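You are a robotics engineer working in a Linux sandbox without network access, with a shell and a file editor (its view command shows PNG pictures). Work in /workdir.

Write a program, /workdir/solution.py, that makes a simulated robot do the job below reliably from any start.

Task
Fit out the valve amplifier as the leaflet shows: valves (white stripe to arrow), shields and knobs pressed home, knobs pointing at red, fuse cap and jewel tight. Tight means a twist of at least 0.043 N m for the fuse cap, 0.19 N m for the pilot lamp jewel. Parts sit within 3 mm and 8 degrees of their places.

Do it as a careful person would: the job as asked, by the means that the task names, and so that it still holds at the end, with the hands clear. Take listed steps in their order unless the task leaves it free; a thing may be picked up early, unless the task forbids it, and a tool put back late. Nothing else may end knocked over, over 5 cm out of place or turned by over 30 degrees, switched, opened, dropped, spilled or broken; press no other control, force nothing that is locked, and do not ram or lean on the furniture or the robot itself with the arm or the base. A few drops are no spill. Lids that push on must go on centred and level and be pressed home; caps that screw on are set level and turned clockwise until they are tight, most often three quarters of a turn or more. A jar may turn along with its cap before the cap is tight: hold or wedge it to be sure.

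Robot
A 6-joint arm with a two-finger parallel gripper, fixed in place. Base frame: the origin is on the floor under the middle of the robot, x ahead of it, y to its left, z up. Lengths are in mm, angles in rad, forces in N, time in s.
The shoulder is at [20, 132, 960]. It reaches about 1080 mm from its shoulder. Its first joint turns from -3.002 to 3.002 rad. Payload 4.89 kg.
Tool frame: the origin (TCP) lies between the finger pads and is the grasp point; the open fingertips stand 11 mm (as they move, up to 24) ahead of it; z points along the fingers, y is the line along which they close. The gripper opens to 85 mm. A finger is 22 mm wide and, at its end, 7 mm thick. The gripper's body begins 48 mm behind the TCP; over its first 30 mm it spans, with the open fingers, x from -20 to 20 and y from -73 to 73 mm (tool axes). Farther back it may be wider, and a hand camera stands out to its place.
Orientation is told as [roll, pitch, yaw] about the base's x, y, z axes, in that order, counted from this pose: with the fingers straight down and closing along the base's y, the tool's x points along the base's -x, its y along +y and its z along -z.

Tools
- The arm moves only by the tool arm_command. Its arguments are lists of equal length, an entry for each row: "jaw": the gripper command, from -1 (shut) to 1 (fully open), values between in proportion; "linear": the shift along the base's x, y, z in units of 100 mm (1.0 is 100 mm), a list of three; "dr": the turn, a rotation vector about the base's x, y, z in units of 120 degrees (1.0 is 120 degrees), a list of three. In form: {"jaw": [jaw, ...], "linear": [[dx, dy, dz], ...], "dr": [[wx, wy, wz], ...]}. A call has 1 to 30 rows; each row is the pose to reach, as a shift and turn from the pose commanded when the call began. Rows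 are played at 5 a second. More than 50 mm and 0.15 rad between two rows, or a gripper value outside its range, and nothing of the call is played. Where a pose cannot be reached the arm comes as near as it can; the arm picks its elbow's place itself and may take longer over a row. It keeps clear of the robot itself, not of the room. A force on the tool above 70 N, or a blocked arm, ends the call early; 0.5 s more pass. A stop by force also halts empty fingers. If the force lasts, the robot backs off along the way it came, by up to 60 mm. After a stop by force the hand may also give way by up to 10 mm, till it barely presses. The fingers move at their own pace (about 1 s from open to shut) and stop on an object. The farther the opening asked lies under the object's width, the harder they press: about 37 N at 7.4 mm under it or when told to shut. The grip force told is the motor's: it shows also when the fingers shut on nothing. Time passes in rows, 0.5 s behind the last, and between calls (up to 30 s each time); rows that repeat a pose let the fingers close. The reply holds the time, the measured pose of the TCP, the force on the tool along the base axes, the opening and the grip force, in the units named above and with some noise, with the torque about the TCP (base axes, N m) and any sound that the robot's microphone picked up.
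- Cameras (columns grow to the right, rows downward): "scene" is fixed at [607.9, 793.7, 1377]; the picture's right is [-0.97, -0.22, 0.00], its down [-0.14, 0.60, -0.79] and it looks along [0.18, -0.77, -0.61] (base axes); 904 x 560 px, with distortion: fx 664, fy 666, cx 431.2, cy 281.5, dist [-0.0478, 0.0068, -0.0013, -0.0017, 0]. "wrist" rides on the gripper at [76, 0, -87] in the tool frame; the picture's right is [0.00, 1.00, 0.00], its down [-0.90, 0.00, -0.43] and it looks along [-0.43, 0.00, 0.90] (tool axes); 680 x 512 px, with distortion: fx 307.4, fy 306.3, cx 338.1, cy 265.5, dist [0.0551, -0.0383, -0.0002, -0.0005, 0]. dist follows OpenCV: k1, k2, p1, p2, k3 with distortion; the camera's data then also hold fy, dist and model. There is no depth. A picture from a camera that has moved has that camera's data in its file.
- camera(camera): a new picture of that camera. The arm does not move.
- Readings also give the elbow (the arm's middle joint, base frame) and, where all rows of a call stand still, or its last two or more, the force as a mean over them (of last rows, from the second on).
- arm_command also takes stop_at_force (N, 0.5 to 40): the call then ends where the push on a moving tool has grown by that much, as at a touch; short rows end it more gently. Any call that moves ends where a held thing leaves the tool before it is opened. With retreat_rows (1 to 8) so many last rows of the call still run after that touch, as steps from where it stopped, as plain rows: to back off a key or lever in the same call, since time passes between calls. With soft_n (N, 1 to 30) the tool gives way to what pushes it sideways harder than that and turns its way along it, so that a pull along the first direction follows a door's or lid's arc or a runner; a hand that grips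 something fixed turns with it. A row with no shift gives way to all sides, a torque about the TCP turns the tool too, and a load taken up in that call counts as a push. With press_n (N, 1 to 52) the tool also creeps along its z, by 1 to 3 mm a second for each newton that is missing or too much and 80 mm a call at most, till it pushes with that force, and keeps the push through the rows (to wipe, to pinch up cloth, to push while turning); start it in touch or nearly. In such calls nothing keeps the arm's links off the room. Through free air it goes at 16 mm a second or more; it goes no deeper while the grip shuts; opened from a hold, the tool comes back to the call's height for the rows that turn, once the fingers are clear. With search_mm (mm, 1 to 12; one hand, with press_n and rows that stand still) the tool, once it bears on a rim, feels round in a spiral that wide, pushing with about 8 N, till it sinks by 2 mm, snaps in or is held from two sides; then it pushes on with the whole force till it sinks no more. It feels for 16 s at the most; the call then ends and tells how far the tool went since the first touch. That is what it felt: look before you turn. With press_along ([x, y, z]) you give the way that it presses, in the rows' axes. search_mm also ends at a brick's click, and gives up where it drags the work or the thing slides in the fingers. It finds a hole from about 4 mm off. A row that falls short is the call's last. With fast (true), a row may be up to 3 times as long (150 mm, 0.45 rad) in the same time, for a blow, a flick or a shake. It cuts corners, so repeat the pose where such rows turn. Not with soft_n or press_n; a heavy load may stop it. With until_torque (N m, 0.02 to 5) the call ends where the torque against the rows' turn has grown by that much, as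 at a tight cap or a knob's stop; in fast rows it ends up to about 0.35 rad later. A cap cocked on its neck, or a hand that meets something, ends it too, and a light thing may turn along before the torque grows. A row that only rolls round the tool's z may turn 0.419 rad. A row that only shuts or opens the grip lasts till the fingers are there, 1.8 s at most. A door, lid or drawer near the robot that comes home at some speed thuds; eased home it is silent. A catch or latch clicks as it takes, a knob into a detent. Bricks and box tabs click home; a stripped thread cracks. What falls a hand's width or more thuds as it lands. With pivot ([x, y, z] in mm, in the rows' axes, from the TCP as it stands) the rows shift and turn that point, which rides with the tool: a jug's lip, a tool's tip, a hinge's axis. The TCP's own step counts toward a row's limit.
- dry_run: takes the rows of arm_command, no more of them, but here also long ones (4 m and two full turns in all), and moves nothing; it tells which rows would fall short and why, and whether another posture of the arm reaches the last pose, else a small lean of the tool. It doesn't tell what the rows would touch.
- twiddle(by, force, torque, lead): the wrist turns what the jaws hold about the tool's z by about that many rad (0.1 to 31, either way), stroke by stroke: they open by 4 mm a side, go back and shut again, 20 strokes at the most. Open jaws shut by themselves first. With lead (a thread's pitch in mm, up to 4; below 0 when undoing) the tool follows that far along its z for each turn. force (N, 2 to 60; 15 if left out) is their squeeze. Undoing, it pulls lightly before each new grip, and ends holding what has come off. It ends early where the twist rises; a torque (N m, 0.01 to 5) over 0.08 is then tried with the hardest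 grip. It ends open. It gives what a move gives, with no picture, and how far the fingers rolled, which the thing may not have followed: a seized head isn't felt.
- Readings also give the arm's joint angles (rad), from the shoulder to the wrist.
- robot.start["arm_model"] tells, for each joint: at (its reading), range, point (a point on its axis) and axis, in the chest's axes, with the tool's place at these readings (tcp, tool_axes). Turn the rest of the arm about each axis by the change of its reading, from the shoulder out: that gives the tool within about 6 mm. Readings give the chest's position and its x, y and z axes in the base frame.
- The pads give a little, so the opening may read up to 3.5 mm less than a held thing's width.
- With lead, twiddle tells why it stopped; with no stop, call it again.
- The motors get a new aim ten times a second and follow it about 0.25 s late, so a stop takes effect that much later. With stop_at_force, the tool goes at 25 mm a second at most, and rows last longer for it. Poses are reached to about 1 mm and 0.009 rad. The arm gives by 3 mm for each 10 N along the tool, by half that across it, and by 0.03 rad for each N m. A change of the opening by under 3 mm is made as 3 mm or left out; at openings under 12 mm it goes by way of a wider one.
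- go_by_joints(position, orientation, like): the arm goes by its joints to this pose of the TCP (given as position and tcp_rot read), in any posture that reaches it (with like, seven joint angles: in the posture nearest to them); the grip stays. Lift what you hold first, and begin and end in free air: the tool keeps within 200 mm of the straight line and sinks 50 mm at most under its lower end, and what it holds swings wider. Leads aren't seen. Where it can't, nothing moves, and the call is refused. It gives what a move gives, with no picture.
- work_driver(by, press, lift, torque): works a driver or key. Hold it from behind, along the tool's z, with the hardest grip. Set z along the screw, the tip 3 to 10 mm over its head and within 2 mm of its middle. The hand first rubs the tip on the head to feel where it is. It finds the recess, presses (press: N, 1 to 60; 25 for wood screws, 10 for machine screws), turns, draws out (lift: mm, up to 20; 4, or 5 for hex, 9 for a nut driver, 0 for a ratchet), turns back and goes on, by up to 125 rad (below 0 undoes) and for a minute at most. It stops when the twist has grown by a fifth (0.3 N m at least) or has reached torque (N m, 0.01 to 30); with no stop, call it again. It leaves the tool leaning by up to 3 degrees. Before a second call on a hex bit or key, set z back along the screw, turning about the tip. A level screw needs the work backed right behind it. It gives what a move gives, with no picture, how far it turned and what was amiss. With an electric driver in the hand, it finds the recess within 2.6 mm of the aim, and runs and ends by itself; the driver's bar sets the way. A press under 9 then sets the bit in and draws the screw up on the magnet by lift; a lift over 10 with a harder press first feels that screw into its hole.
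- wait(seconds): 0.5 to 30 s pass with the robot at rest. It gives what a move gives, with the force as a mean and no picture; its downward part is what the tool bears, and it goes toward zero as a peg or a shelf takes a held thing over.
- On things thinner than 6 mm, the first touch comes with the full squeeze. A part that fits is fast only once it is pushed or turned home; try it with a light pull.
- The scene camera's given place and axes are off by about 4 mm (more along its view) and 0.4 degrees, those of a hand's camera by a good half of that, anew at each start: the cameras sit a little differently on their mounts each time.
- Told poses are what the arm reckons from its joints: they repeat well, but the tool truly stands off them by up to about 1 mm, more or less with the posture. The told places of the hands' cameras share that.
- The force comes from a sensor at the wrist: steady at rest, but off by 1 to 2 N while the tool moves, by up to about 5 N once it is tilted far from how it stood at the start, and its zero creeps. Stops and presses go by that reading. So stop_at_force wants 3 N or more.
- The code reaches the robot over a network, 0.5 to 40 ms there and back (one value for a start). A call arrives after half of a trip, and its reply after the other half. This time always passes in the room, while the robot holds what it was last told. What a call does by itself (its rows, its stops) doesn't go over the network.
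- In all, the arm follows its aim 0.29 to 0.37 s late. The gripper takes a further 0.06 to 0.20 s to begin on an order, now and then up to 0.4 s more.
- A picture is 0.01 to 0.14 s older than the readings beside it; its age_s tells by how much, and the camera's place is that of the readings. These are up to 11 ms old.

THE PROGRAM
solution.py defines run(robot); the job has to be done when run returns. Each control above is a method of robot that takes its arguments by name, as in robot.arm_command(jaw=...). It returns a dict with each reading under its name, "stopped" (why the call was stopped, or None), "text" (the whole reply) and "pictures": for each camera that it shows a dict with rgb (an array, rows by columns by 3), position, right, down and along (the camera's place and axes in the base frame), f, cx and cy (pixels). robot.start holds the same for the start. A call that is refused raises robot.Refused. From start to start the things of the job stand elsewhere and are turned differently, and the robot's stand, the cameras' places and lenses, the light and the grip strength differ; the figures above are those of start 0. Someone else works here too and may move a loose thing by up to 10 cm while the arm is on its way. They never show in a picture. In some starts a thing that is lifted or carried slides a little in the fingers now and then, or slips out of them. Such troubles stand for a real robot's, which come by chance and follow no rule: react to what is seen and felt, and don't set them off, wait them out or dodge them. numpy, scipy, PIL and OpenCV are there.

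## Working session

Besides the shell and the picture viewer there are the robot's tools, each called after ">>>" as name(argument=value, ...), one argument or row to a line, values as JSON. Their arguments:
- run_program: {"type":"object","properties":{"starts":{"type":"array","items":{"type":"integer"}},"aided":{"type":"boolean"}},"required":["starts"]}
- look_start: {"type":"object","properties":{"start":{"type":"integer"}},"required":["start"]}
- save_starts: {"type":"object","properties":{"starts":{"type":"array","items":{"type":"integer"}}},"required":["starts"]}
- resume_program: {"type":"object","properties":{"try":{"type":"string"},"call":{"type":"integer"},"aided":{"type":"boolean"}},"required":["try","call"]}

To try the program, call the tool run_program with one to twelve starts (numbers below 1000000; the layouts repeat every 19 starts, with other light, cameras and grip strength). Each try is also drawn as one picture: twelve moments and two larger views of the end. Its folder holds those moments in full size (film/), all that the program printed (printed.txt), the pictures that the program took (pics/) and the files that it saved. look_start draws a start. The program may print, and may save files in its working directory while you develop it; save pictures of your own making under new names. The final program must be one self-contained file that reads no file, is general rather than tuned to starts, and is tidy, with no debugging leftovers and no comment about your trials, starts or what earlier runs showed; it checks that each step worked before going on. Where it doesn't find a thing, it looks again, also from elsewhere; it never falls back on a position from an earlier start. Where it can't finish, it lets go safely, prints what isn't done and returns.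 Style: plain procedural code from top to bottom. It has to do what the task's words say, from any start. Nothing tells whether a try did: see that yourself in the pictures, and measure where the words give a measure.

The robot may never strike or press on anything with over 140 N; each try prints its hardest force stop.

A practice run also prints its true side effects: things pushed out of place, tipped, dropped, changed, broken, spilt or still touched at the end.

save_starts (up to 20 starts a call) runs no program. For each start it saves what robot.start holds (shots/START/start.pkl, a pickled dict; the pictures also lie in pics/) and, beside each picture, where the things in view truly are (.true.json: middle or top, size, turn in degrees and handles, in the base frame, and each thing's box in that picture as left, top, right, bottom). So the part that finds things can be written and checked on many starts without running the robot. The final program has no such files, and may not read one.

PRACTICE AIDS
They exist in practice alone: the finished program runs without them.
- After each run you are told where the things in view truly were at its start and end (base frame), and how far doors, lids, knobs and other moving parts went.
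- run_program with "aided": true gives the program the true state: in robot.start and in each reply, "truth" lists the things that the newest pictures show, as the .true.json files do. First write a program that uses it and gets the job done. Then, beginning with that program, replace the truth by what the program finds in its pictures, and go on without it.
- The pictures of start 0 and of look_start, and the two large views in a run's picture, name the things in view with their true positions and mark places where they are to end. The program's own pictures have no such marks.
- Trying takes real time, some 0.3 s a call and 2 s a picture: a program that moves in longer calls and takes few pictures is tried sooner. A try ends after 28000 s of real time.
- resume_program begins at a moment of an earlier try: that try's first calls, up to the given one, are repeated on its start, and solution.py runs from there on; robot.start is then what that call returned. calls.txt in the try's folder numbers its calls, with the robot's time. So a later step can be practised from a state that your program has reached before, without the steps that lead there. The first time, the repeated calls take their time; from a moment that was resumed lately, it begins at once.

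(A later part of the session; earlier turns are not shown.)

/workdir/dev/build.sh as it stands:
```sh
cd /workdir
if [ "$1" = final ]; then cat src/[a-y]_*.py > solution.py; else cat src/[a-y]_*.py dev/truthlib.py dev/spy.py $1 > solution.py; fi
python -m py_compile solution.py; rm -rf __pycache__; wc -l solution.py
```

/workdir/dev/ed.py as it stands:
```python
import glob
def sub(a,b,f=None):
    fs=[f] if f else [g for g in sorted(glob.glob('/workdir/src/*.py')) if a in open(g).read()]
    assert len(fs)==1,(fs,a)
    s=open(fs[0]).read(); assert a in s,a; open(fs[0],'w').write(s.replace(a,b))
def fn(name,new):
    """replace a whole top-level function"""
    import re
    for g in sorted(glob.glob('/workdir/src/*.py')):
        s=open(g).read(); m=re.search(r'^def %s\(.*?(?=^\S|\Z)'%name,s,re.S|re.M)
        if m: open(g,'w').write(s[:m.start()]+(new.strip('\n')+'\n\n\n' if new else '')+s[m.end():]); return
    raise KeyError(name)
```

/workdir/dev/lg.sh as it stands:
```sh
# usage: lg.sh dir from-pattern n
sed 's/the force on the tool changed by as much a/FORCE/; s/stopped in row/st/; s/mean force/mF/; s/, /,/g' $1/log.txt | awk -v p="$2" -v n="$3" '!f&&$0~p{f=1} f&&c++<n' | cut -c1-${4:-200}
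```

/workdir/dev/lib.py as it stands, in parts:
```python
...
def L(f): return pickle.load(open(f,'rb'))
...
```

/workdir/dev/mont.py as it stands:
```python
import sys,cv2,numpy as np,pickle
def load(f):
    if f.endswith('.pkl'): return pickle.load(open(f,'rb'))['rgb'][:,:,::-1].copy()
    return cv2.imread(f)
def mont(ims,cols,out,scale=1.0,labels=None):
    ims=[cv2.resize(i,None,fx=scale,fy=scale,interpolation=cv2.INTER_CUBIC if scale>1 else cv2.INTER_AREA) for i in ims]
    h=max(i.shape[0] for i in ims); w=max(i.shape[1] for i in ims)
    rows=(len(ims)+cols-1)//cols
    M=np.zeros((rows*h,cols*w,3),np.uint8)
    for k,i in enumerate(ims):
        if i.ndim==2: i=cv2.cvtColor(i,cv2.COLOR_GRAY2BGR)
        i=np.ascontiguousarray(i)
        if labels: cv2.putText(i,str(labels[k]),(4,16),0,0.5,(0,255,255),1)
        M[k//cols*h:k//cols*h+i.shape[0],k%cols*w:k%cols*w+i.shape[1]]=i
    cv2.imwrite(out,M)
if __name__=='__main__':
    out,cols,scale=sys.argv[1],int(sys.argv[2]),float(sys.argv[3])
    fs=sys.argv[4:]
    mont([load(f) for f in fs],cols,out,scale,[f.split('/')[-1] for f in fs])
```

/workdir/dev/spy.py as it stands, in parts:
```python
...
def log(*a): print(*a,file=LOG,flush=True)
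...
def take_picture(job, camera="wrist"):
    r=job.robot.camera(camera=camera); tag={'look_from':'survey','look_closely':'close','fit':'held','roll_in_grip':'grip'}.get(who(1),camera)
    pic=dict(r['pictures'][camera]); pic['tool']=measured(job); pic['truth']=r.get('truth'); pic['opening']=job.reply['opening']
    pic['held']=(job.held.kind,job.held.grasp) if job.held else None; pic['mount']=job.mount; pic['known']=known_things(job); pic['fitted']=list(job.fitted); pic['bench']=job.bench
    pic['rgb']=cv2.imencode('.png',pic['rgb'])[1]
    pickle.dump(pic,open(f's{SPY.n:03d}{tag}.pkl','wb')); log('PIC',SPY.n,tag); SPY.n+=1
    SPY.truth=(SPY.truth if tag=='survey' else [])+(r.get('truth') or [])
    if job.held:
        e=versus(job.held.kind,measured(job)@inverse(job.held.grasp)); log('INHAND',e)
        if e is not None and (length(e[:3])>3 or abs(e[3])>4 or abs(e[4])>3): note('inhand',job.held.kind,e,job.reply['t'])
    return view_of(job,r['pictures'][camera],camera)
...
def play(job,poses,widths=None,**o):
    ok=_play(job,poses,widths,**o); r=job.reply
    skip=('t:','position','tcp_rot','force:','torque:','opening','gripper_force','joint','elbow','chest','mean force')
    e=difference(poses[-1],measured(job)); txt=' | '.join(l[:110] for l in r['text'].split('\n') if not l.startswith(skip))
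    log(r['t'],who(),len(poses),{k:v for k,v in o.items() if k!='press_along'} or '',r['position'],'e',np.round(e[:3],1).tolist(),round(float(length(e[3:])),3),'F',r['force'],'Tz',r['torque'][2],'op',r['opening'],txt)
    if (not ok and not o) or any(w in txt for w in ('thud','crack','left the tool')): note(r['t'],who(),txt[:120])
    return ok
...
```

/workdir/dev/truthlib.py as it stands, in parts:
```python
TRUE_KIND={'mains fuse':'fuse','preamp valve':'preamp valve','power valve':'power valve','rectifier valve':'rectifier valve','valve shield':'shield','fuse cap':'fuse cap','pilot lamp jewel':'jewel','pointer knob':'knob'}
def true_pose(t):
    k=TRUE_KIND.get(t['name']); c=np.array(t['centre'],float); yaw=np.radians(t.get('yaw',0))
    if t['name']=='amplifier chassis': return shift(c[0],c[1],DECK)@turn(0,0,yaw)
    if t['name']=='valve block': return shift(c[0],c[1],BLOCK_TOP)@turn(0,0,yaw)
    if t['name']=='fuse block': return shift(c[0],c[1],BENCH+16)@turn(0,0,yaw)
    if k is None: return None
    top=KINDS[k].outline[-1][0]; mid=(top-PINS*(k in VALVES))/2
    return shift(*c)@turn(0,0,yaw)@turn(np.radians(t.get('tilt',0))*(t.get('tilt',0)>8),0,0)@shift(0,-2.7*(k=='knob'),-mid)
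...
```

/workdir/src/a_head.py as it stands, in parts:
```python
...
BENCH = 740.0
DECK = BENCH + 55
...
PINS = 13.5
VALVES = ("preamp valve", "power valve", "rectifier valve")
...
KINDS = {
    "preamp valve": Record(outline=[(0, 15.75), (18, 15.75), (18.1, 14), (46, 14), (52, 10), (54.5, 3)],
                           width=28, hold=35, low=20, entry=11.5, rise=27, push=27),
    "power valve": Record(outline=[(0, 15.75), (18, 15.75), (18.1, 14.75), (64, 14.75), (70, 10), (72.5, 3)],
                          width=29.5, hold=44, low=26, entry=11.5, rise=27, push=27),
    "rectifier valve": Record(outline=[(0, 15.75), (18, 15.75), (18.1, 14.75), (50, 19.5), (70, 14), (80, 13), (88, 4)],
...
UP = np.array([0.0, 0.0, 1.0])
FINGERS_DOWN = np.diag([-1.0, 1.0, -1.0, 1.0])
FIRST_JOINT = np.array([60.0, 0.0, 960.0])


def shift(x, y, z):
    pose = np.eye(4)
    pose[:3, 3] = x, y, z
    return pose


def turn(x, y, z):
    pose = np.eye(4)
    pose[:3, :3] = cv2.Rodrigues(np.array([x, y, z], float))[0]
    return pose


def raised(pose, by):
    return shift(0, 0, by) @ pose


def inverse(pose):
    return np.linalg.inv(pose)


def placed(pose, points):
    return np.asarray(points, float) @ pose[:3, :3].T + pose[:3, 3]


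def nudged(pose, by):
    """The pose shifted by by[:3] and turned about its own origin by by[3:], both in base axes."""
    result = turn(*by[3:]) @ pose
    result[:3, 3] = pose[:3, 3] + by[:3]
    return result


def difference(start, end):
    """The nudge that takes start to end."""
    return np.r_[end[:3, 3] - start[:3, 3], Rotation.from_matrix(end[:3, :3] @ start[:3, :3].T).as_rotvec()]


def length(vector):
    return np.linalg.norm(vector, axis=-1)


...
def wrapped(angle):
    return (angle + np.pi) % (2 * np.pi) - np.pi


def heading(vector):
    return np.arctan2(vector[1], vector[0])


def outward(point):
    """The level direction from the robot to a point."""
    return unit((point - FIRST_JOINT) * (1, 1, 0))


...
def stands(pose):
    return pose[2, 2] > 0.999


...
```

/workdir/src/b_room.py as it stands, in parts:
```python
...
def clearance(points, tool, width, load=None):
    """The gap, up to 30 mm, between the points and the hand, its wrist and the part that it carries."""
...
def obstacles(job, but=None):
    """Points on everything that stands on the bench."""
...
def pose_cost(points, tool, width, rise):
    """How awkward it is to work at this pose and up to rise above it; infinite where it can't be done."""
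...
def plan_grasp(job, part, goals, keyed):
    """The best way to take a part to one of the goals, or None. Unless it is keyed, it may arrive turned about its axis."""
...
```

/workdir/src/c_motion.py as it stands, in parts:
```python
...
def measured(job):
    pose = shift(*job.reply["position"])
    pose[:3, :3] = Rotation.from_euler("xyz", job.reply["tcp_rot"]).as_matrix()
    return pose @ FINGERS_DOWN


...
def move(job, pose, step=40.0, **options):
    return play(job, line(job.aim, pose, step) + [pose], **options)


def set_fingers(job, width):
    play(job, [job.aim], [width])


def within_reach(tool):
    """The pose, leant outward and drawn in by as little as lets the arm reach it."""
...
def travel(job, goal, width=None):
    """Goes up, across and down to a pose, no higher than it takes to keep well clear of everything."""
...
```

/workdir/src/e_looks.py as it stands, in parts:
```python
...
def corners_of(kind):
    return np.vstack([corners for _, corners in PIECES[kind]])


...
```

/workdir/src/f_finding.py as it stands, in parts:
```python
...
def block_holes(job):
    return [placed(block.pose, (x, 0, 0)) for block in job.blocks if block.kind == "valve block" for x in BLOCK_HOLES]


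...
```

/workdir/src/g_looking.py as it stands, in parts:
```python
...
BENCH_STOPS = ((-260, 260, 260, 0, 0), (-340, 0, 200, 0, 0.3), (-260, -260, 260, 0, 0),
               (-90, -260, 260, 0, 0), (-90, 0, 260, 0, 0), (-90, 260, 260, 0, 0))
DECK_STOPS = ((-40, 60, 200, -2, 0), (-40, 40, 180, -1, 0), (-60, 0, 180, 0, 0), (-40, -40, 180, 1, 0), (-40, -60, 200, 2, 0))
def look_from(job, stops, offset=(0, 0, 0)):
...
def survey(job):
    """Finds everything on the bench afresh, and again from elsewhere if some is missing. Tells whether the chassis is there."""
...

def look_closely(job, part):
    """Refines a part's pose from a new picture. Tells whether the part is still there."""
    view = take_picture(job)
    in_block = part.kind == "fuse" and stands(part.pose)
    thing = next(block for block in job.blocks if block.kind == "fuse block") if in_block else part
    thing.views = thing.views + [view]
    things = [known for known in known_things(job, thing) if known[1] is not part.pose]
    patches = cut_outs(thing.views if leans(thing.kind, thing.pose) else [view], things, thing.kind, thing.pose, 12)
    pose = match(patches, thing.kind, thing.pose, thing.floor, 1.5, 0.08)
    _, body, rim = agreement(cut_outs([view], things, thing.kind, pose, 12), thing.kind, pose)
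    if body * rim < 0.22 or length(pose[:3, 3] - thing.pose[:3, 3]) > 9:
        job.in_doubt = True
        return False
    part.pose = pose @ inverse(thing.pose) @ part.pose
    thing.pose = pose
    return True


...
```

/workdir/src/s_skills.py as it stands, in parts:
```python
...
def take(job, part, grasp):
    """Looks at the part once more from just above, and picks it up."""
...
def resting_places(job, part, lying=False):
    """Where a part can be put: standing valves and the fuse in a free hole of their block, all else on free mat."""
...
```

View /workdir/v/a.png

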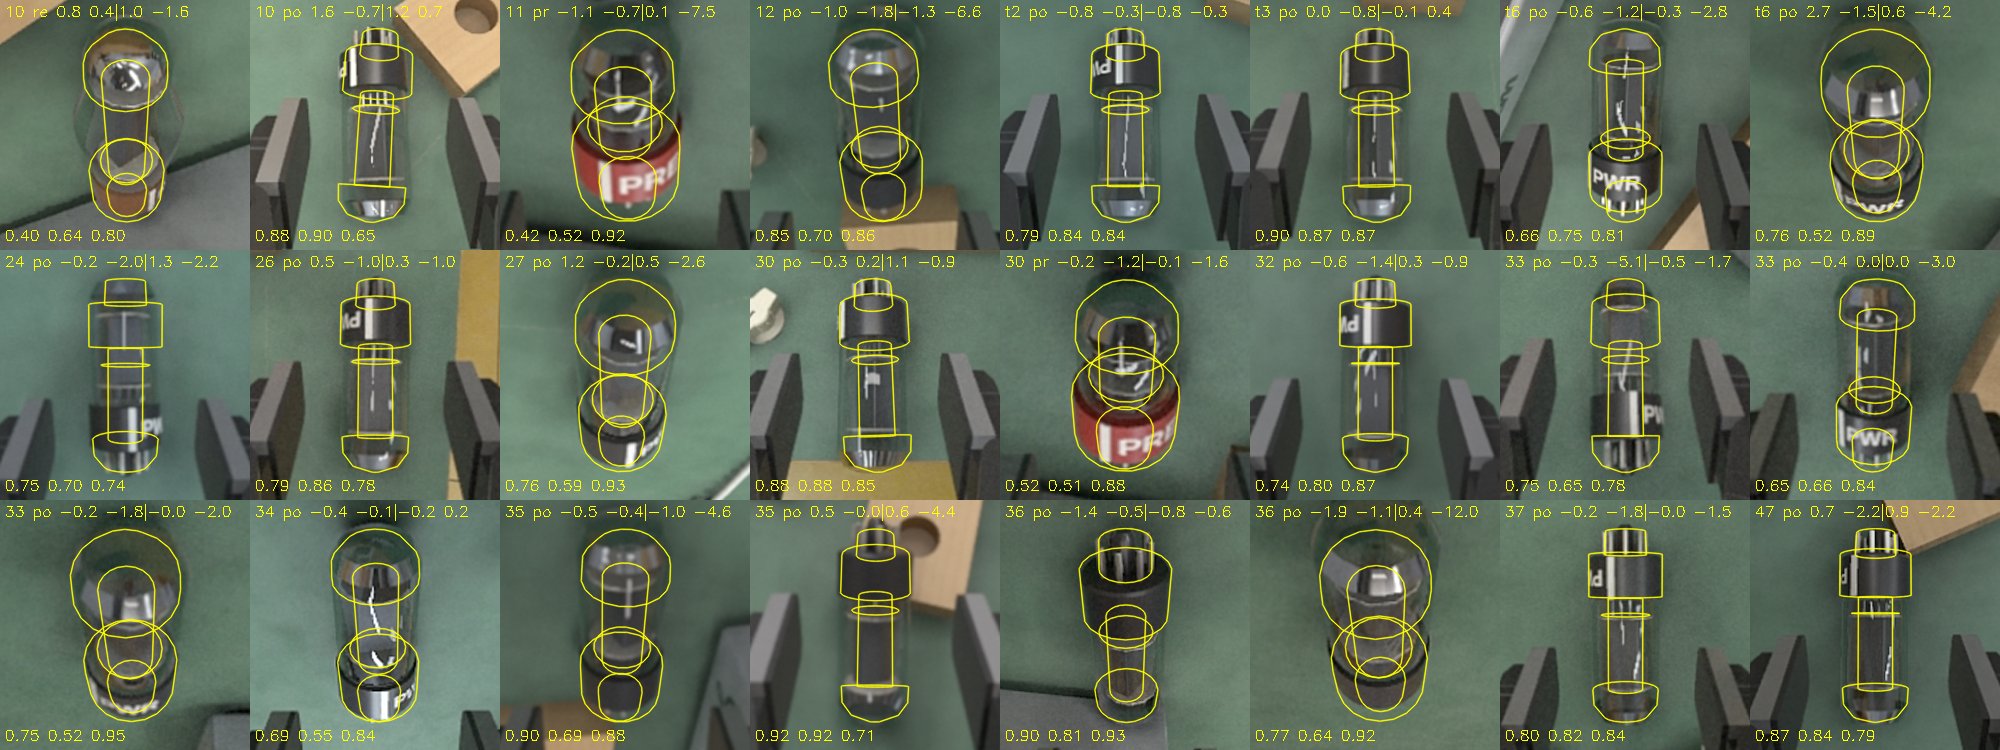

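```bash
cd /workdir; f(){ sed 's/the force on the tool changed by as much a/FORCE/; s/stopped in row/st/; s/mean force/mF/; s/, /,/g' runs/$1/log.txt | awk -v a=$2 -v b=$3 '{t=$1+0} t>0{on=(t>=a&&t<=b)} on' | grep -v '^>> locate' | cut -c1-${4:-175}; }; declare -f f > dev/f.sh; f 014_start37 128 175; echo; f 014_start37 345 357; echo; f 014_start33 318 331; echo;  f 014_start26 765 819
```

```text
128.1 move<take 2  [703.3,-78.0,832.6] e [-0.1,0.8,-0.7] 0.005 F [0.5,-0.2,0.0] Tz 0.02 op 54.3 
130.7 take<fit 6 {'stop_at_force': 8} [703.5,-79.1,791.1] e [0.1,-0.3,0.8] 0.005 F [-0.3,0.0,0.5] Tz 0.04 op 54.3 
132.0 set_fingers<take 1  [703.5,-79.1,791.2] e [0.1,-0.3,0.9] 0.009 F [-0.5,0.2,1.2] Tz 0.02 op 40.5 
133.5 move<take 4  [703.6,-79.2,812.7] e [0.2,-0.5,0.4] 0.009 F [-0.3,0.3,-0.1] Tz 0.01 op 39.5 
137.7 travel<carry 17  [887.1,151.1,911.0] e [-0.4,-0.7,0.7] 0.007 F [-0.4,-0.4,-0.2] Tz 0.01 op 39.5 
PIC 19 held
INHAND [  1.2  -0.7 -21.7  -0.    0.7]
NOTE inhand shield [  1.2  -0.7 -21.7  -0.    0.7] 137.7
139.0 move<feel_into 2  [888.0,151.4,909.1] e [0.5,-0.2,0.1] 0.006 F [-0.1,0.2,-0.3] Tz 0.02 op 39.5 
141.6 move<feel_into 17 {'stop_at_force': 5} [888.4,151.6,877.7] e [0.9,-0.0,32.4] 0.006 F [-0.1,-0.1,-0.2] Tz 0.03 op 39.5 st 11: FORCEs was asked; the commanded pose now lie
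143.9 press<feel_into 8 {'press_n': 8} [887.5,151.8,869.0] e [-0.9,0.2,-8.7] 0.003 F [-2.2,0.4,7.2] Tz 0.03 op 39.5 
160.8 press<feel_into 6 {'press_n': 10,'search_mm': 3} [887.5,150.7,868.3] e [0.0,-1.1,-0.7] 0.029 F [-0.7,6.0,6.2] Tz 0.01 op 39.5 the tool went since the first touch: [-0.2,
162.4 press<feel_into 4 {'press_n': 1} [887.5,150.8,868.5] e [0.0,0.1,0.2] 0.017 F [1.7,7.6,1.2] Tz -0.05 op 39.5 
166.6 travel<carry 17  [729.7,-123.6,854.2] e [-0.3,-3.6,-0.1] 0.016 F [0.2,-0.1,0.1] Tz 0.04 op 39.5 
167.7 move<feel_into 2  [730.1,-119.6,852.0] e [0.1,0.4,-0.2] 0.003 F [-0.1,-0.2,-0.1] Tz 0.02 op 39.5 
170.8 move<feel_into 17 {'stop_at_force': 5} [729.5,-119.9,811.5] e [-0.5,0.1,22.2] 0.003 F [0.4,-0.3,1.1] Tz 0.02 op 39.5 st 13: FORCEs was asked; the commanded pose now lies
173.1 press<feel_into 8 {'press_n': 8} [729.6,-119.8,811.4] e [0.1,0.1,-0.1] 0.002 F [-1.5,0.5,6.8] Tz 0.0 op 39.5 

347.7 take<fit 7 {'stop_at_force': 8} [705.5,63.0,810.1] e [0.1,-0.3,0.1] 0.006 F [-0.2,-0.4,0.4] Tz 0.03 op 43.5 
349.2 set_fingers<take 1  [705.4,63.0,810.3] e [0.0,-0.3,0.3] 0.006 F [-0.1,-0.3,0.6] Tz 0.02 op 28.3 
350.7 move<take 4  [705.3,63.0,831.7] e [-0.1,-0.3,-0.3] 0.006 F [0.0,-0.3,-0.2] Tz 0.01 op 28.3 
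353.7 travel<carry 13  [888.1,11.2,875.9] e [0.5,-0.3,-0.1] 0.002 F [0.4,0.2,0.0] Tz 0.01 op 0.0 st 13: the held thing left the tool; the commanded pose is now the measured on
NOTE 353.7 travel<carry st 13: the held thing left the tool; the commanded pose is now the measured one
355.3 set_fingers<let_go 1  [888.1,11.1,875.7] e [0.0,-0.1,-0.2] 0.002 F [0.3,0.2,0.0] Tz 0.02 op 38.8 
356.9 let_go<put_down 4  [887.7,11.4,930.3] e [-0.4,0.2,-0.1] 0.003 F [0.2,-0.2,0.1] Tz 0.01 op 38.8 
NOTE FAILED power valve 356.9
>> fit 0.2s (None,'cost 1.7 tilt 0')

318.2 press<press_home 14 {'press_n': 27} [867.8,283.4,859.4] e [-0.1,0.1,-0.3] 0.003 F [-7.5,-2.9,26.6] Tz 0.06 op 28.3 
320.1 press<press_home 6 {'press_n': 1} [868.0,283.5,859.6] e [0.2,0.1,0.2] 0.002 F [-1.6,-2.1,1.4] Tz 0.04 op 28.3 
323.6 press<press_home 14 {'press_n': 35} [868.7,284.7,858.0] e [0.7,1.2,-1.6] 0.011 F [-6.2,-1.5,34.3] Tz 0.03 op 28.3 
325.5 press<press_home 6 {'press_n': 1} [868.5,284.8,858.0] e [-0.2,0.1,0.0] 0.008 F [-0.4,0.5,0.1] Tz 0.02 op 28.3 
327.6 travel<carry 35  [853.5,297.8,946.5] e [153.2,-141.2,109.5] 2.545 F [-0.4,-0.9,0.1] Tz 0.02 op 0.0 st 8: the held thing left the tool; the commanded pose is now the meas
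NOTE 327.6 travel<carry st 8: the held thing left the tool; the commanded pose is now the measured one
329.1 set_fingers<let_go 1  [853.3,298.1,946.7] e [-0.2,0.3,0.2] 0.0 F [-0.4,-0.5,0.1] Tz 0.01 op 38.9 
330.6 let_go<put_down 4  [853.0,298.2,1000.9] e [-0.6,0.5,-0.1] 0.002 F [0.3,0.2,-0.5] Tz 0.01 op 38.9 
NOTE FAILED power valve 330.6
>> fit 0.5s (None,'cost 1.9 tilt 0')

765.1 screw_tight<fit 11  [928.7,394.6,838.2] e [-0.2,0.5,0.6] 0.003 F [-0.9,2.5,0.7] Tz 0.01 op 19.6 
767.4 screw_tight<fit 8 {'until_torque': 0.123} [928.3,397.5,838.2] e [0.1,-0.4,0.7] 0.006 F [0.2,0.6,0.6] Tz 0.0 op 19.2 
771.6 screw_tight<fit 11  [928.8,394.7,838.0] e [-0.1,0.6,0.5] 0.001 F [-1.3,2.7,0.6] Tz 0.02 op 19.2 
773.9 screw_tight<fit 8 {'until_torque': 0.123} [928.5,397.6,837.8] e [0.3,-0.3,0.4] 0.004 F [0.4,1.9,0.5] Tz 0.07 op 18.9 
778.2 screw_tight<fit 11  [928.3,394.3,837.6] e [-0.6,0.2,0.2] 0.003 F [-1.4,2.3,1.1] Tz -0.03 op 18.9 
780.1 screw_tight<fit 8 {'until_torque': 0.123} [927.9,395.4,837.6] e [-0.3,-2.5,0.4] 0.454 F [-0.1,0.4,0.7] Tz -0.07 op 18.9 st 5: the torque grew by the amount asked; the co
781.2 move<bears_twist 2  [927.8,395.5,837.6] e [-0.1,-0.1,0.0] 0.006 F [0.0,0.0,0.7] Tz 0.09 op 18.9 
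782.4 move<bears_twist 2  [927.8,395.6,837.6] e [-0.0,-0.1,0.0] 0.014 F [0.1,0.0,0.7] Tz 0.25 op 18.9 
783.7 set_fingers<let_go 1  [927.8,395.6,837.5] e [0.0,0.0,-0.1] 0.009 F [-0.4,-0.1,0.8] Tz 0.01 op 27.5 
784.8 let_go<fit 2  [927.8,395.6,858.9] e [0.0,0.0,-0.2] 0.009 F [-0.2,0.3,0.3] Tz -0.01 op 27.5 
>> fit 0.7s (True,'cost 2.9 tilt 14')
>> carry_out 1.3s True
===== jewel (65,-60,3)
791.9 travel<take 24  [703.8,-34.5,811.9] e [-0.0,0.2,-0.1] 0.005 F [-0.2,0.6,0.3] Tz -0.01 op 33.7 
PIC 52 close
>> look_closely 0.1s (True,'jewel [706.2 -36.2 740. ] t0 err [ 1.3 -0.3 -0.5  0.   0. ]')
793.1 move<take 2  [702.9,-34.4,806.8] e [0.2,0.5,-0.2] 0.005 F [-0.6,0.3,0.6] Tz 0.0 op 33.7 
795.7 take<fit 6 {'stop_at_force': 8} [703.2,-34.5,767.1] e [0.5,0.4,0.1] 0.005 F [-0.7,0.3,1.3] Tz -0.01 op 33.7 
797.0 set_fingers<take 1  [703.2,-34.5,767.1] e [0.5,0.4,0.1] 0.005 F [-0.6,0.2,1.1] Tz 0.0 op 19.6 
798.5 move<take 4  [703.0,-34.4,788.9] e [0.3,0.5,-0.1] 0.005 F [-0.2,0.5,-0.3] Tz -0.01 op 19.6 
805.0 travel<carry 24  [934.3,326.2,841.4] e [0.2,-0.0,0.4] 0.006 F [-0.1,0.0,0.6] Tz 0.02 op 19.6 
PIC 53 held
INHAND [ 1.5  0.4  0.1  0.  -0.3]
806.3 move<feel_into 2  [934.3,326.1,839.1] e [0.2,-0.0,0.1] 0.006 F [-0.2,-0.1,0.9] Tz 0.02 op 19.6 
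807.9 move<feel_into 5 {'stop_at_force': 5} [932.7,325.6,827.1] e [-1.4,-0.5,3.1] 0.003 F [-2.2,-0.9,-3.2] Tz -0.01 op 19.6 st 5: FORCEs was asked; the commanded pose now lies
810.0 screw_tight<fit 7 {'until_torque': 0.27} [933.5,328.9,830.1] e [0.7,0.3,3.0] 0.006 F [-1.1,-0.9,1.5] Tz 0.01 op 19.6 
815.0 screw_tight<fit 14  [933.5,324.2,829.6] e [-0.1,0.4,2.5] 0.004 F [-1.4,0.3,5.4] Tz -0.01 op 0.0 
817.0 set_fingers<let_go 1  [933.5,324.2,829.6] e [0.0,0.0,0.0] 0.0 F [-0.1,0.1,0.3] Tz 0.0 op 28.7 
818.1 let_go<put_down 2  [933.9,324.2,850.3] e [0.4,0.0,-2.8] 0.0 F [-0.4,0.4,-0.3] Tz -0.02 op 28.7 
NOTE FAILED jewel 818.1
>> fit 0.5s (None,'cost 1.6 tilt 10')
```

```bash
cd /workdir; grep -rhoE 'the commanded pose now l[^|]*' runs/00*/printed.txt runs/00*/log.txt 2>/dev/null | sed 's/[0-9.]\+/N/g' | sort | uniq -c | sort -rn | head -5; . dev/f.sh; f 014_start33 283 319 150; echo; f 014_start33 188 215 150; grep -h INHAND runs/014_start33/log.txt runs/014_start37/log.txt runs/014_start23/log.txt | tr -d '\n' | sed 's/INHAND//g'
```

```text
     14 the commanded pose now lies on the row's line, as far along as the tool got real N
     14 the commanded pose now lies on the row's line, as far along as the tool got
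287.2 travel<find_stripe 20  [641.0,247.9,880.5] e [0.6,0.2,0.4] 0.005 F [-1.0,-0.8,0.2] Tz 0.02 op 70.1 
PIC 31 close
>> look_closely 0.0s (True,'power valve [667.2 261.8 760.1] t2 err [-0.3  0.   0.4  0.9 -1.6]')
>> find_stripe 0.1s (True,'power valve [667.2 261.8 760.1] t2 err [-0.3  0.   0.4  2.6 -1.6]')
291.3 travel<take 11  [666.1,264.0,867.0] e [0.4,0.4,0.4] 0.004 F [-0.4,-0.2,-0.1] Tz 0.01 op 43.9 
PIC 32 close
>> look_closely 0.0s (True,'power valve [666.8 262.  760.1] t2 err [ 0.1 -0.2  0.4  2.6 -1.6]')
292.5 move<take 2  [666.1,263.8,861.7] e [0.7,0.1,0.1] 0.004 F [0.2,0.1,-0.3] Tz 0.03 op 43.9 
295.4 take<fit 7 {'stop_at_force': 8} [667.0,263.4,810.6] e [0.7,0.1,0.5] 0.004 F [-0.3,0.0,-0.3] Tz 0.03 op 43.9 
296.9 set_fingers<take 1  [667.0,263.4,810.7] e [0.7,0.1,0.6] 0.004 F [-0.6,0.1,0.2] Tz 0.03 op 28.3 
298.4 move<take 4  [666.9,263.3,832.2] e [0.6,0.0,0.1] 0.004 F [-0.1,-1.1,-1.0] Tz -0.01 op 28.3 
307.9 travel<carry 40  [868.6,284.3,876.7] e [0.7,-0.2,0.7] 0.003 F [0.2,-0.2,-0.5] Tz 0.03 op 28.3 
PIC 33 held
INHAND [ 3.   3.2  1.8 -2.6  0.8]
NOTE inhand power valve [ 3.   3.2  1.8 -2.6  0.8] 307.9
309.2 move<feel_into 2  [868.6,284.4,874.7] e [0.8,-0.0,0.7] 0.003 F [0.5,-0.1,-0.8] Tz 0.02 op 28.3 
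310.9 move<feel_into 8 {'stop_at_force': 5} [868.1,283.6,860.6] e [0.3,-0.8,12.6] 0.003 F [-0.2,-0.4,-0.9] Tz 0.03 op 28.3 st 6: FORCEs was asked; the
313.2 press<feel_into 8 {'press_n': 8} [867.7,283.4,859.7] e [-0.4,-0.2,-0.9] 0.004 F [-2.6,-3.3,7.6] Tz 0.04 op 28.3 
314.7 press<feel_into 4 {'press_n': 1} [867.9,283.3,859.7] e [0.2,-0.1,0.0] 0.003 F [-2.1,-1.8,0.8] Tz 0.03 op 28.3 
318.2 press<press_home 14 {'press_n': 27} [867.8,283.4,859.4] e [-0.1,0.1,-0.3] 0.003 F [-7.5,-2.9,26.6] Tz 0.06 op 28.3 

188.2 set_fingers<take 1  [689.9,379.9,804.3] e [0.7,0.0,0.2] 0.004 F [0.0,-0.1,0.7] Tz 0.02 op 27.6 
189.7 move<take 4  [689.7,379.8,826.3] e [0.5,-0.1,0.2] 0.005 F [-0.4,-0.4,-0.5] Tz 0.01 op 27.6 
199.0 travel<carry 39  [873.1,214.3,870.0] e [1.0,-0.1,0.0] 0.004 F [0.1,-0.4,0.2] Tz 0.01 op 27.1 
PIC 26 held
INHAND [ 3.6  2.3  0.5 -6.6  0.9]
NOTE inhand preamp valve [ 3.6  2.3  0.5 -6.6  0.9] 199.0
200.2 move<feel_into 2  [871.6,214.3,868.0] e [-0.3,-0.4,0.0] 0.003 F [0.0,-0.2,-0.4] Tz 0.01 op 27.1 
201.9 move<feel_into 8 {'stop_at_force': 5} [871.2,214.5,857.5] e [-0.7,-0.2,15.5] 0.003 F [-0.2,-0.5,0.6] Tz 0.02 op 27.1 st 6: FORCEs was asked; the
204.2 press<feel_into 8 {'press_n': 8} [871.2,214.5,857.5] e [0.0,0.0,0.0] 0.0 F [-1.7,-0.7,7.4] Tz 0.02 op 27.1 
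210.9 press<feel_into 6 {'press_n': 10,'search_mm': 3} [868.6,212.5,849.0] e [-2.6,-2.0,-8.5] 0.008 F [0.3,-0.2,0.8] Tz 0.02 op 27.1 the tool went sin
212.4 press<feel_into 4 {'press_n': 1} [868.6,212.5,849.0] e [0.0,0.0,0.0] 0.002 F [0.1,-0.4,1.7] Tz 0.04 op 27.1 
 [ 1.2  0.9 -0.8  0.6  0. ] [ 3.6  2.3  0.5 -6.6  0.9] [ 2.   1.2 -0.2 -0.  -0.4] [ 1.3  1.2 -0.6 -0.  -0.2] [ 3.   3.2  1.8 -2.6  0.8] [ 3.7 -0.9  0.4  0.7  0.7] [-1.2 -0.3 -0.3  2.3  0.8] [-0.1 -0.9  0.4 -0.1  1. ] [  1.2  -0.7 -21.7  -0.    0.7] [ 1.  -0.7  0.2 -0.   0.7] [-0.6 -1.3  0.6  0.  -0.2] [-1.6 -0.1  0.4  0.1 -0.1] [-0.8 -0.3 -0.2  0.2  0.9] [-1.1  0.5 -0.7 -1.3  0.5] [ 0.9  0.7 -0.9 -0.   0.8] [-1.4 -1.8 -2.6 -0.   0.7] [-1.5 -0.4 -0.9 -0.4 -0.2] [-1.1 -0.5  0.2  3.2  0.9] [ 1.9  2.6 -0.3  4.2 -0.2] [ 0.6  0.3  0.1  0.  -0.2] [-0.2  0.1  0.7 -0.  -0.3] [ 1.   0.8 -0.   0.  -0.1] [ 0.8  0.3  0.8 -1.8 -0.3] [-2.8  0.7  2.7  0.2  1.7] [-1.4  0.5  0.2  1.  -0.1]
```

```bash
cd /workdir/dev; export OMP_NUM_THREADS=1; cat > t23.py <<'E'
from lib import *
import re
np.set_printoptions(precision=1)
for d in sys.argv[1:]:
    d='../runs/'+d; txt=open(d+'/log.txt').read(); print(d[-7:],re.findall(r'off \[.*?\] mount \[.*?\]',txt)[:2])
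    o=[]
    for f in sorted(glob.glob(d+'/s*held.pkl'))[:13]:
        n=int(f[-11:-8]); h=L(f); c=L(glob.glob(d+'/s%03d*.pkl'%(n-1))[0]); nx=glob.glob(d+'/s%03d*.pkl'%(n+1)); k,g=h['held']; P=h['tool']@inverse(g)
        mid=(0,2.7*(k=='knob'),(KINDS[k].outline[-1][0]-PINS*(k in VALVES))/2); p=placed(P,mid)
        t=min((t for t in h['truth'] if TRUE_KIND.get(t['name'])==k),key=lambda t:length(p-t['centre']),default=None); C=[t for t in h['truth'] if 'chassis' in t['name']]
        if t is None or not C: continue
        R=h['tool'][:3,:2]; ch=h['known'][0][1]; ch2=L(nx[0])['known'][0][1] if nx else ch; seat=placed(inverse(ch),p)
        o.append('%s r%.0f part%s ch%s d%s'%(k[:3],np.degrees(difference(c['tool'],h['tool'])[5]),(t['centre']-p)@R,(placed(true_pose(C[0]),seat)-p)@R,(placed(ch2,seat)-p)@R))
    print('  '+'\n  '.join(' | '.join(o[i:i+3]) for i in range(0,len(o),3)))
E
python t23.py 014_start30 014_start33 014_start47 014_start23
```

```text
start30 ['off [-1.5  0.4  0. ] mount [ 1.3 -3.   1.3 -2.4  0.8  0.5]', 'off [-1.6 -0.3  0. ] mount [ 1.3 -3.   1.3 -2.4  0.8  0.5]']
  pre r66 part[ 2.  -0.2] ch[1.1 1.1] d[0.1 0.4] | pre r-138 part[ 2.3 -0.3] ch[-1.4  0. ] d[0.4 0.1] | shi r15 part[-3.5 -0.2] ch[-1.8  0.3] d[-0.2  0.2]
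  shi r55 part[-2.3  0.2] ch[-0.1 -1.6] d[ 0.1 -0. ] | pow r119 part[ 1.2 -0.1] ch[1.6 0.3] d[0.1 0.3] | pow r149 part[-1.2  0.1] ch[ 0.8 -1.4] d[-0.1 -0.3]
  rec r-157 part[-3.2 -0.7] ch[1.3 0.5] d[0.1 0.1] | rec r-156 part[-2.4  0.2] ch[1.3 0.4] d[-0.   0.1] | rec r-151 part[-2.  -0.2] ch[1.3 0.3] d[-0.  -0.3]
  fus r10 part[-1.7 -0.3] ch[-1.4  0.1] d[-0.  0.] | fus r15 part[-1.9  0.5] ch[-1.4  0.1] d[-0.  0.] | jew r16 part[-3.1 -0.2] ch[-1.4  0.1] d[0.  0.2]
  kno r0 part[-2.3 -0.6] ch[-1.3  0.1] d[-0.  -0.2]
start33 ['off [0.8 0.8 0. ] mount [ 1.7 -0.4 -0.1  1.2 -1.7  1.3]', 'off [1.6 1.6 0. ] mount [ 1.7 -0.4 -0.1  1.2 -1.7  1.3]']
  pre r-130 part[-0.2  0.8] ch[-2.2  2.4] d[0.  0.3] | pre r167 part[2.  0.5] ch[-2.5 -0.1] d[ 0.  -0.3] | shi r3 part[-0.4 -0.3] ch[ 2.4 -1.9] d[-0.4  0.3]
  shi r-66 part[-0.3 -0.4] ch[-1.2 -2.8] d[-0.3 -0.3] | pow r157 part[ 2.1 -0.2] ch[-2.2 -0.1] d[-0.1 -0. ] | pow r86 part[3.1 0.8] ch[-0.4  2.3] d[0.1 0.2]
start47 ['off [0.4 2.2 0. ] mount [-0.3  0.2  6.7  1.2  3.3  1.6]', 'off [0.5 2.2 0. ] mount [-0.3  0.2  6.7  1.2  3.3  1.6]']
  pre r-148 part[0.6 1.6] ch[-0.2  2.4] d[-0.5  0.2] | pre r150 part[1.2 1.2] ch[-1.1  2. ] d[0.3 0.3] | shi r12 part[-2.4 -1.3] ch[ 0.5 -2.3] d[0.  0.3]
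  shi r-59 part[-2.6  0.1] ch[-2.1 -1. ] d[-0.  -0.1] | pow r136 part[1.6 1.3] ch[-1.1  1.9] d[-0.4  0.4] | pow r128 part[1.3 1. ] ch[1.3 1.2] d[-0.1 -0.3]
  rec r-159 part[-0.2  0.8] ch[1.6 1.5] d[ 0.1 -0.3] | fus r6 part[-1.6 -1.4] ch[-0.4 -2.7] d[-0.  0.] | fus r11 part[-2.  -0.6] ch[-0.8 -2.6] d[ 0.  -0.1]
  jew r12 part[-1.9 -1.2] ch[-1.4 -2.4] d[-0.3  0. ] | kno r-24 part[-0.4 -0.9] ch[ 1.4 -2.5] d[0.5 0.4] | kno r174 part[-0.6 -0.8] ch[-0.6 -2.8] d[-0.1 -0. ]
  kno r-177 part[-0.1 -1. ] ch[-0.9 -2.8] d[-0.  0.]
start23 ['off [-1.8  0.8  0. ] mount [ 0.9  2.2  4.1 -1.6  0.5 -3.2]']
  pre r38 part[-1.3 -0.7] ch[-1.8 -0.3] d[-0.1  0.3] | pre r-22 part[-0.4 -0.6] ch[-0.7 -1.7] d[0.2 0.1] | shi r12 part[-2.6 -0.7] ch[-1.4 -1.3] d[-0.3  0.1]
  shi r-57 part[-2.6 -0.2] ch[-1.4  1.1] d[-0.3  0.1] | pow r-36 part[ 0.6 -1.1] ch[-0.4 -1.5] d[0.1 0.5] | pow r21 part[-1.1 -0.8] ch[-2.  -0.2] d[-0.2 -0.1]
  rec r32 part[-4.1 -0.5] ch[-1.  -1.8] d[0.  0.2] | fus r-17 part[-2.4 -0.2] ch[-2.1 -0.9] d[ 0.  -0.3] | fus r3 part[-1.6 -0.5] ch[-2.1 -0.5] d[-0.2 -0.1]
  jew r43 part[-2.8 -0.1] ch[-1.7 -0.8] d[0.1 0.2] | kno r30 part[-2.5 -0.7] ch[-1.6 -1. ] d[-0.   0.2] | kno r150 part[-0.3  0.1] ch[1.6 1.2] d[0.4 0.4]
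  kno r-98 part[-0.3 -0.3] ch[-1.3 -0.7] d[-0.  0.]
```

```bash
cd /workdir/dev; export OMP_NUM_THREADS=1; cat > t24.py <<'E'
from lib import *
from collections import defaultdict
D=defaultdict(list)
for f in sorted(glob.glob('../runs/'+sys.argv[1]+'*/s*held.pkl')):
    h=L(f); k,g=h['held']
    if k not in VALVES: continue
    d=os.path.dirname(f); n=int(f[-11:-8]); c=L([x for x in sorted(glob.glob(d+'/s*close.pkl')) if int(x[-12:-9])<n][-1])
    P=h['tool']@inverse(g)
    t=min((t for t in h['truth'] if t['name']==k),key=lambda t:length(P[:3,3]-t['centre']),default=None); t0=min((t for t in c['truth'] if t['name']==k),key=lambda t:length(c['tool'][:3,3]-t['centre']),default=None)
    if not t or not t0: continue
    rel=lambda t,T: np.degrees(wrapped(heading(T[:,1])-np.radians(t['yaw'])-np.pi))
    D[k].append((round(rel(t,h['tool'])),round(rel(t0,c['tool'])),h['opening']))
for k in D: print(k,' '.join('%d>%d:%.1f'%(b,a,o) for a,b,o in sorted(D[k])))
E
python t24.py '01[014]'
```

```text
preamp valve -162>-161:27.6 -60>-60:27.6 -51>-52:27.2 -40>-40:27.7 -40>-39:27.7 -32>-32:27.5 -30>-30:27.5 -30>-30:27.5 -30>-30:27.5 -30>-30:27.5 -30>-30:27.5 -30>-30:27.6 -23>-23:28.1 -22>-22:27.9 -21>-21:28.1 -21>-21:28.1 -20>-21:28.1 -21>-20:28.1 -20>-20:28.0 -20>-20:28.0 -20>-20:28.1 -20>-20:28.1 -20>-20:28.1 -19>-19:27.5 -9>-11:27.6 -10>-10:27.6 0>0:28.1 0>0:28.1 8>8:27.7 9>9:27.5 20>20:27.7 21>20:27.5 29>29:27.6 29>30:27.6 29>30:27.6 30>30:27.5 30>30:27.6 30>30:27.6 30>31:27.5 30>31:27.5 32>32:27.7 33>37:27.1 40>40:27.2 40>40:27.2 40>40:27.2 40>40:27.2 42>42:27.2 50>49:27.3 59>59:27.5 60>60:27.5 61>60:27.6
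power valve -44>-44:28.9 -42>-42:28.7 -41>-42:28.8 -40>-41:28.8 -40>-40:28.9 -33>-33:29.1 -33>-33:29.2 -33>-32:29.3 -32>-32:29.2 -32>-32:29.3 -30>-32:29.3 -31>-31:29.2 -31>-31:29.3 -30>-31:29.1 -30>-30:29.1 20>20:29.2 26>27:29.2 28>28:29.2 28>29:29.2 28>29:29.3 29>29:29.2 29>30:29.2 29>30:29.2 29>30:29.2 30>30:29.2 30>30:29.2 30>30:29.2 31>31:29.3 30>33:28.8 36>37:28.8 38>38:28.4 38>38:28.4 38>39:28.3 40>40:28.3 40>40:28.3 40>40:28.5 42>41:28.9 40>42:28.8 38>43:28.3 40>44:28.6
rectifier valve -20>-21:38.7 -20>-21:38.8 -20>-19:38.8 -20>-15:38.4 0>0:37.9 0>0:38.0 0>0:38.1 0>0:38.4 10>10:38.0 10>13:37.2 26>26:38.4 26>27:38.3 29>28:38.4 28>29:38.4 28>29:38.4 29>29:38.4 29>29:38.4 29>29:38.4 42>39:38.4 41>41:38.4 41>41:38.4
```

```bash
cd /workdir/dev; python - <<'E'
from ed import *
sub('''def look_closely(job, part):''','''def look_at(job, point, bearing, offset):
    """A picture of a point from that far short of right above it, looking along the bearing as nearly as there is room."""
    points = obstacles(job)
    tools = [within_reach(shift(*point) @ turn(0, 0, bearing + off) @ shift(CAMERA_OUT - offset, 0, height) @ FINGERS_DOWN)
             for height in (90, 110, 130, 155, 180) for off in (0, 0.25, -0.25)]
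    travel(job, next((tool for tool in tools if pose_cost(points, tool, 75, 0) < 5 and clearance(points, tool, 75) > 15), tools[-1]), 75)
    return take_picture(job)


def look_closely(job, part):''')
sub('''FIRST_JOINT = np.array([60.0, 0.0, 960.0])
''','''FIRST_JOINT = np.array([60.0, 0.0, 960.0])
CAMERA_OUT = 76.0
''')
sub("'roll_in_grip':'grip'","'look_at':'at'",'spy.py')
E
cat > x2.py <<'E'

def run(robot):
    job = Record(robot=robot, reply=robot.start, width=85, held=None, heard="", mount=np.zeros(6),
                 chassis=shift(2000, 0, DECK), bench=None, blocks=[], loose=[], fitted=[], clutter=np.zeros((0, 3)),
                 surveys=0, in_doubt=True, pull=0)
    job.aim = measured(job); survey(job); rng=np.random.default_rng(int(job.chassis[0,3]*10))
    b=heading(job.bench[:,0])
    for p in sorted(job.loose,key=lambda p:p.pose[1,3]):
        look_at(job,placed(p.pose,corners_of(p.kind).mean(0)),b+rng.uniform(-.8,.8),0)
    log('DROPS',SPY.n)
    P=[p for p in job.loose if stands(p.pose)]; P=[p for p in P if p.kind not in VALVES]+[p for p in P if p.kind in VALVES][:2]
    for i,p in enumerate(P):
        place=(job.chassis@shift(rng.uniform(-150,150),rng.uniform(-50,20),65)) if rng.random()<.5 else raised(resting_places(job,Record(kind='shield',pose=p.pose),True)[0],0)
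        place=shift(*place[:2,3],DECK+65 if place[2,3]>DECK else BENCH+60)
        plan=plan_grasp(job,p,[raised(place,40)],False)
        if plan and take(job,p,plan.grasp):
            tool=raised(plan.goal,-40)@plan.grasp; ax=np.cross(outward(tool[:3,3]),UP)*rng.uniform(.3,.7)
            travel(job,within_reach(nudged(tool,np.r_[0,0,0,ax]))); job.held=None; set_fingers(job,70); move(job,within_reach(raised(job.aim,60)))
    log('AFTER',SPY.n); SPY.truth=[]
    look_from(job,BENCH_STOPS); look_from(job,DECK_STOPS[1:4]); T={tuple(t['centre']):t for t in SPY.truth if t['name'] in TRUE_KIND}
    job.loose=[Record(kind='rectifier valve',pose=shift(*h)) for h in block_holes(job)]
    for c,t in sorted(T.items(),key=lambda i:i[0][1]):
        if t['tilt']>5 or c[2]>800:
            print(t['name'][-5:],c[2],t['tilt'],end='; ')
            for bb,off in ((b,0),(b+1.2,100),(b-1.2,100)): look_at(job,np.array(c,float),bb,off)
E
cd ..; sh dev/build.sh dev/x2.py
```

```text
1460 solution.py
```

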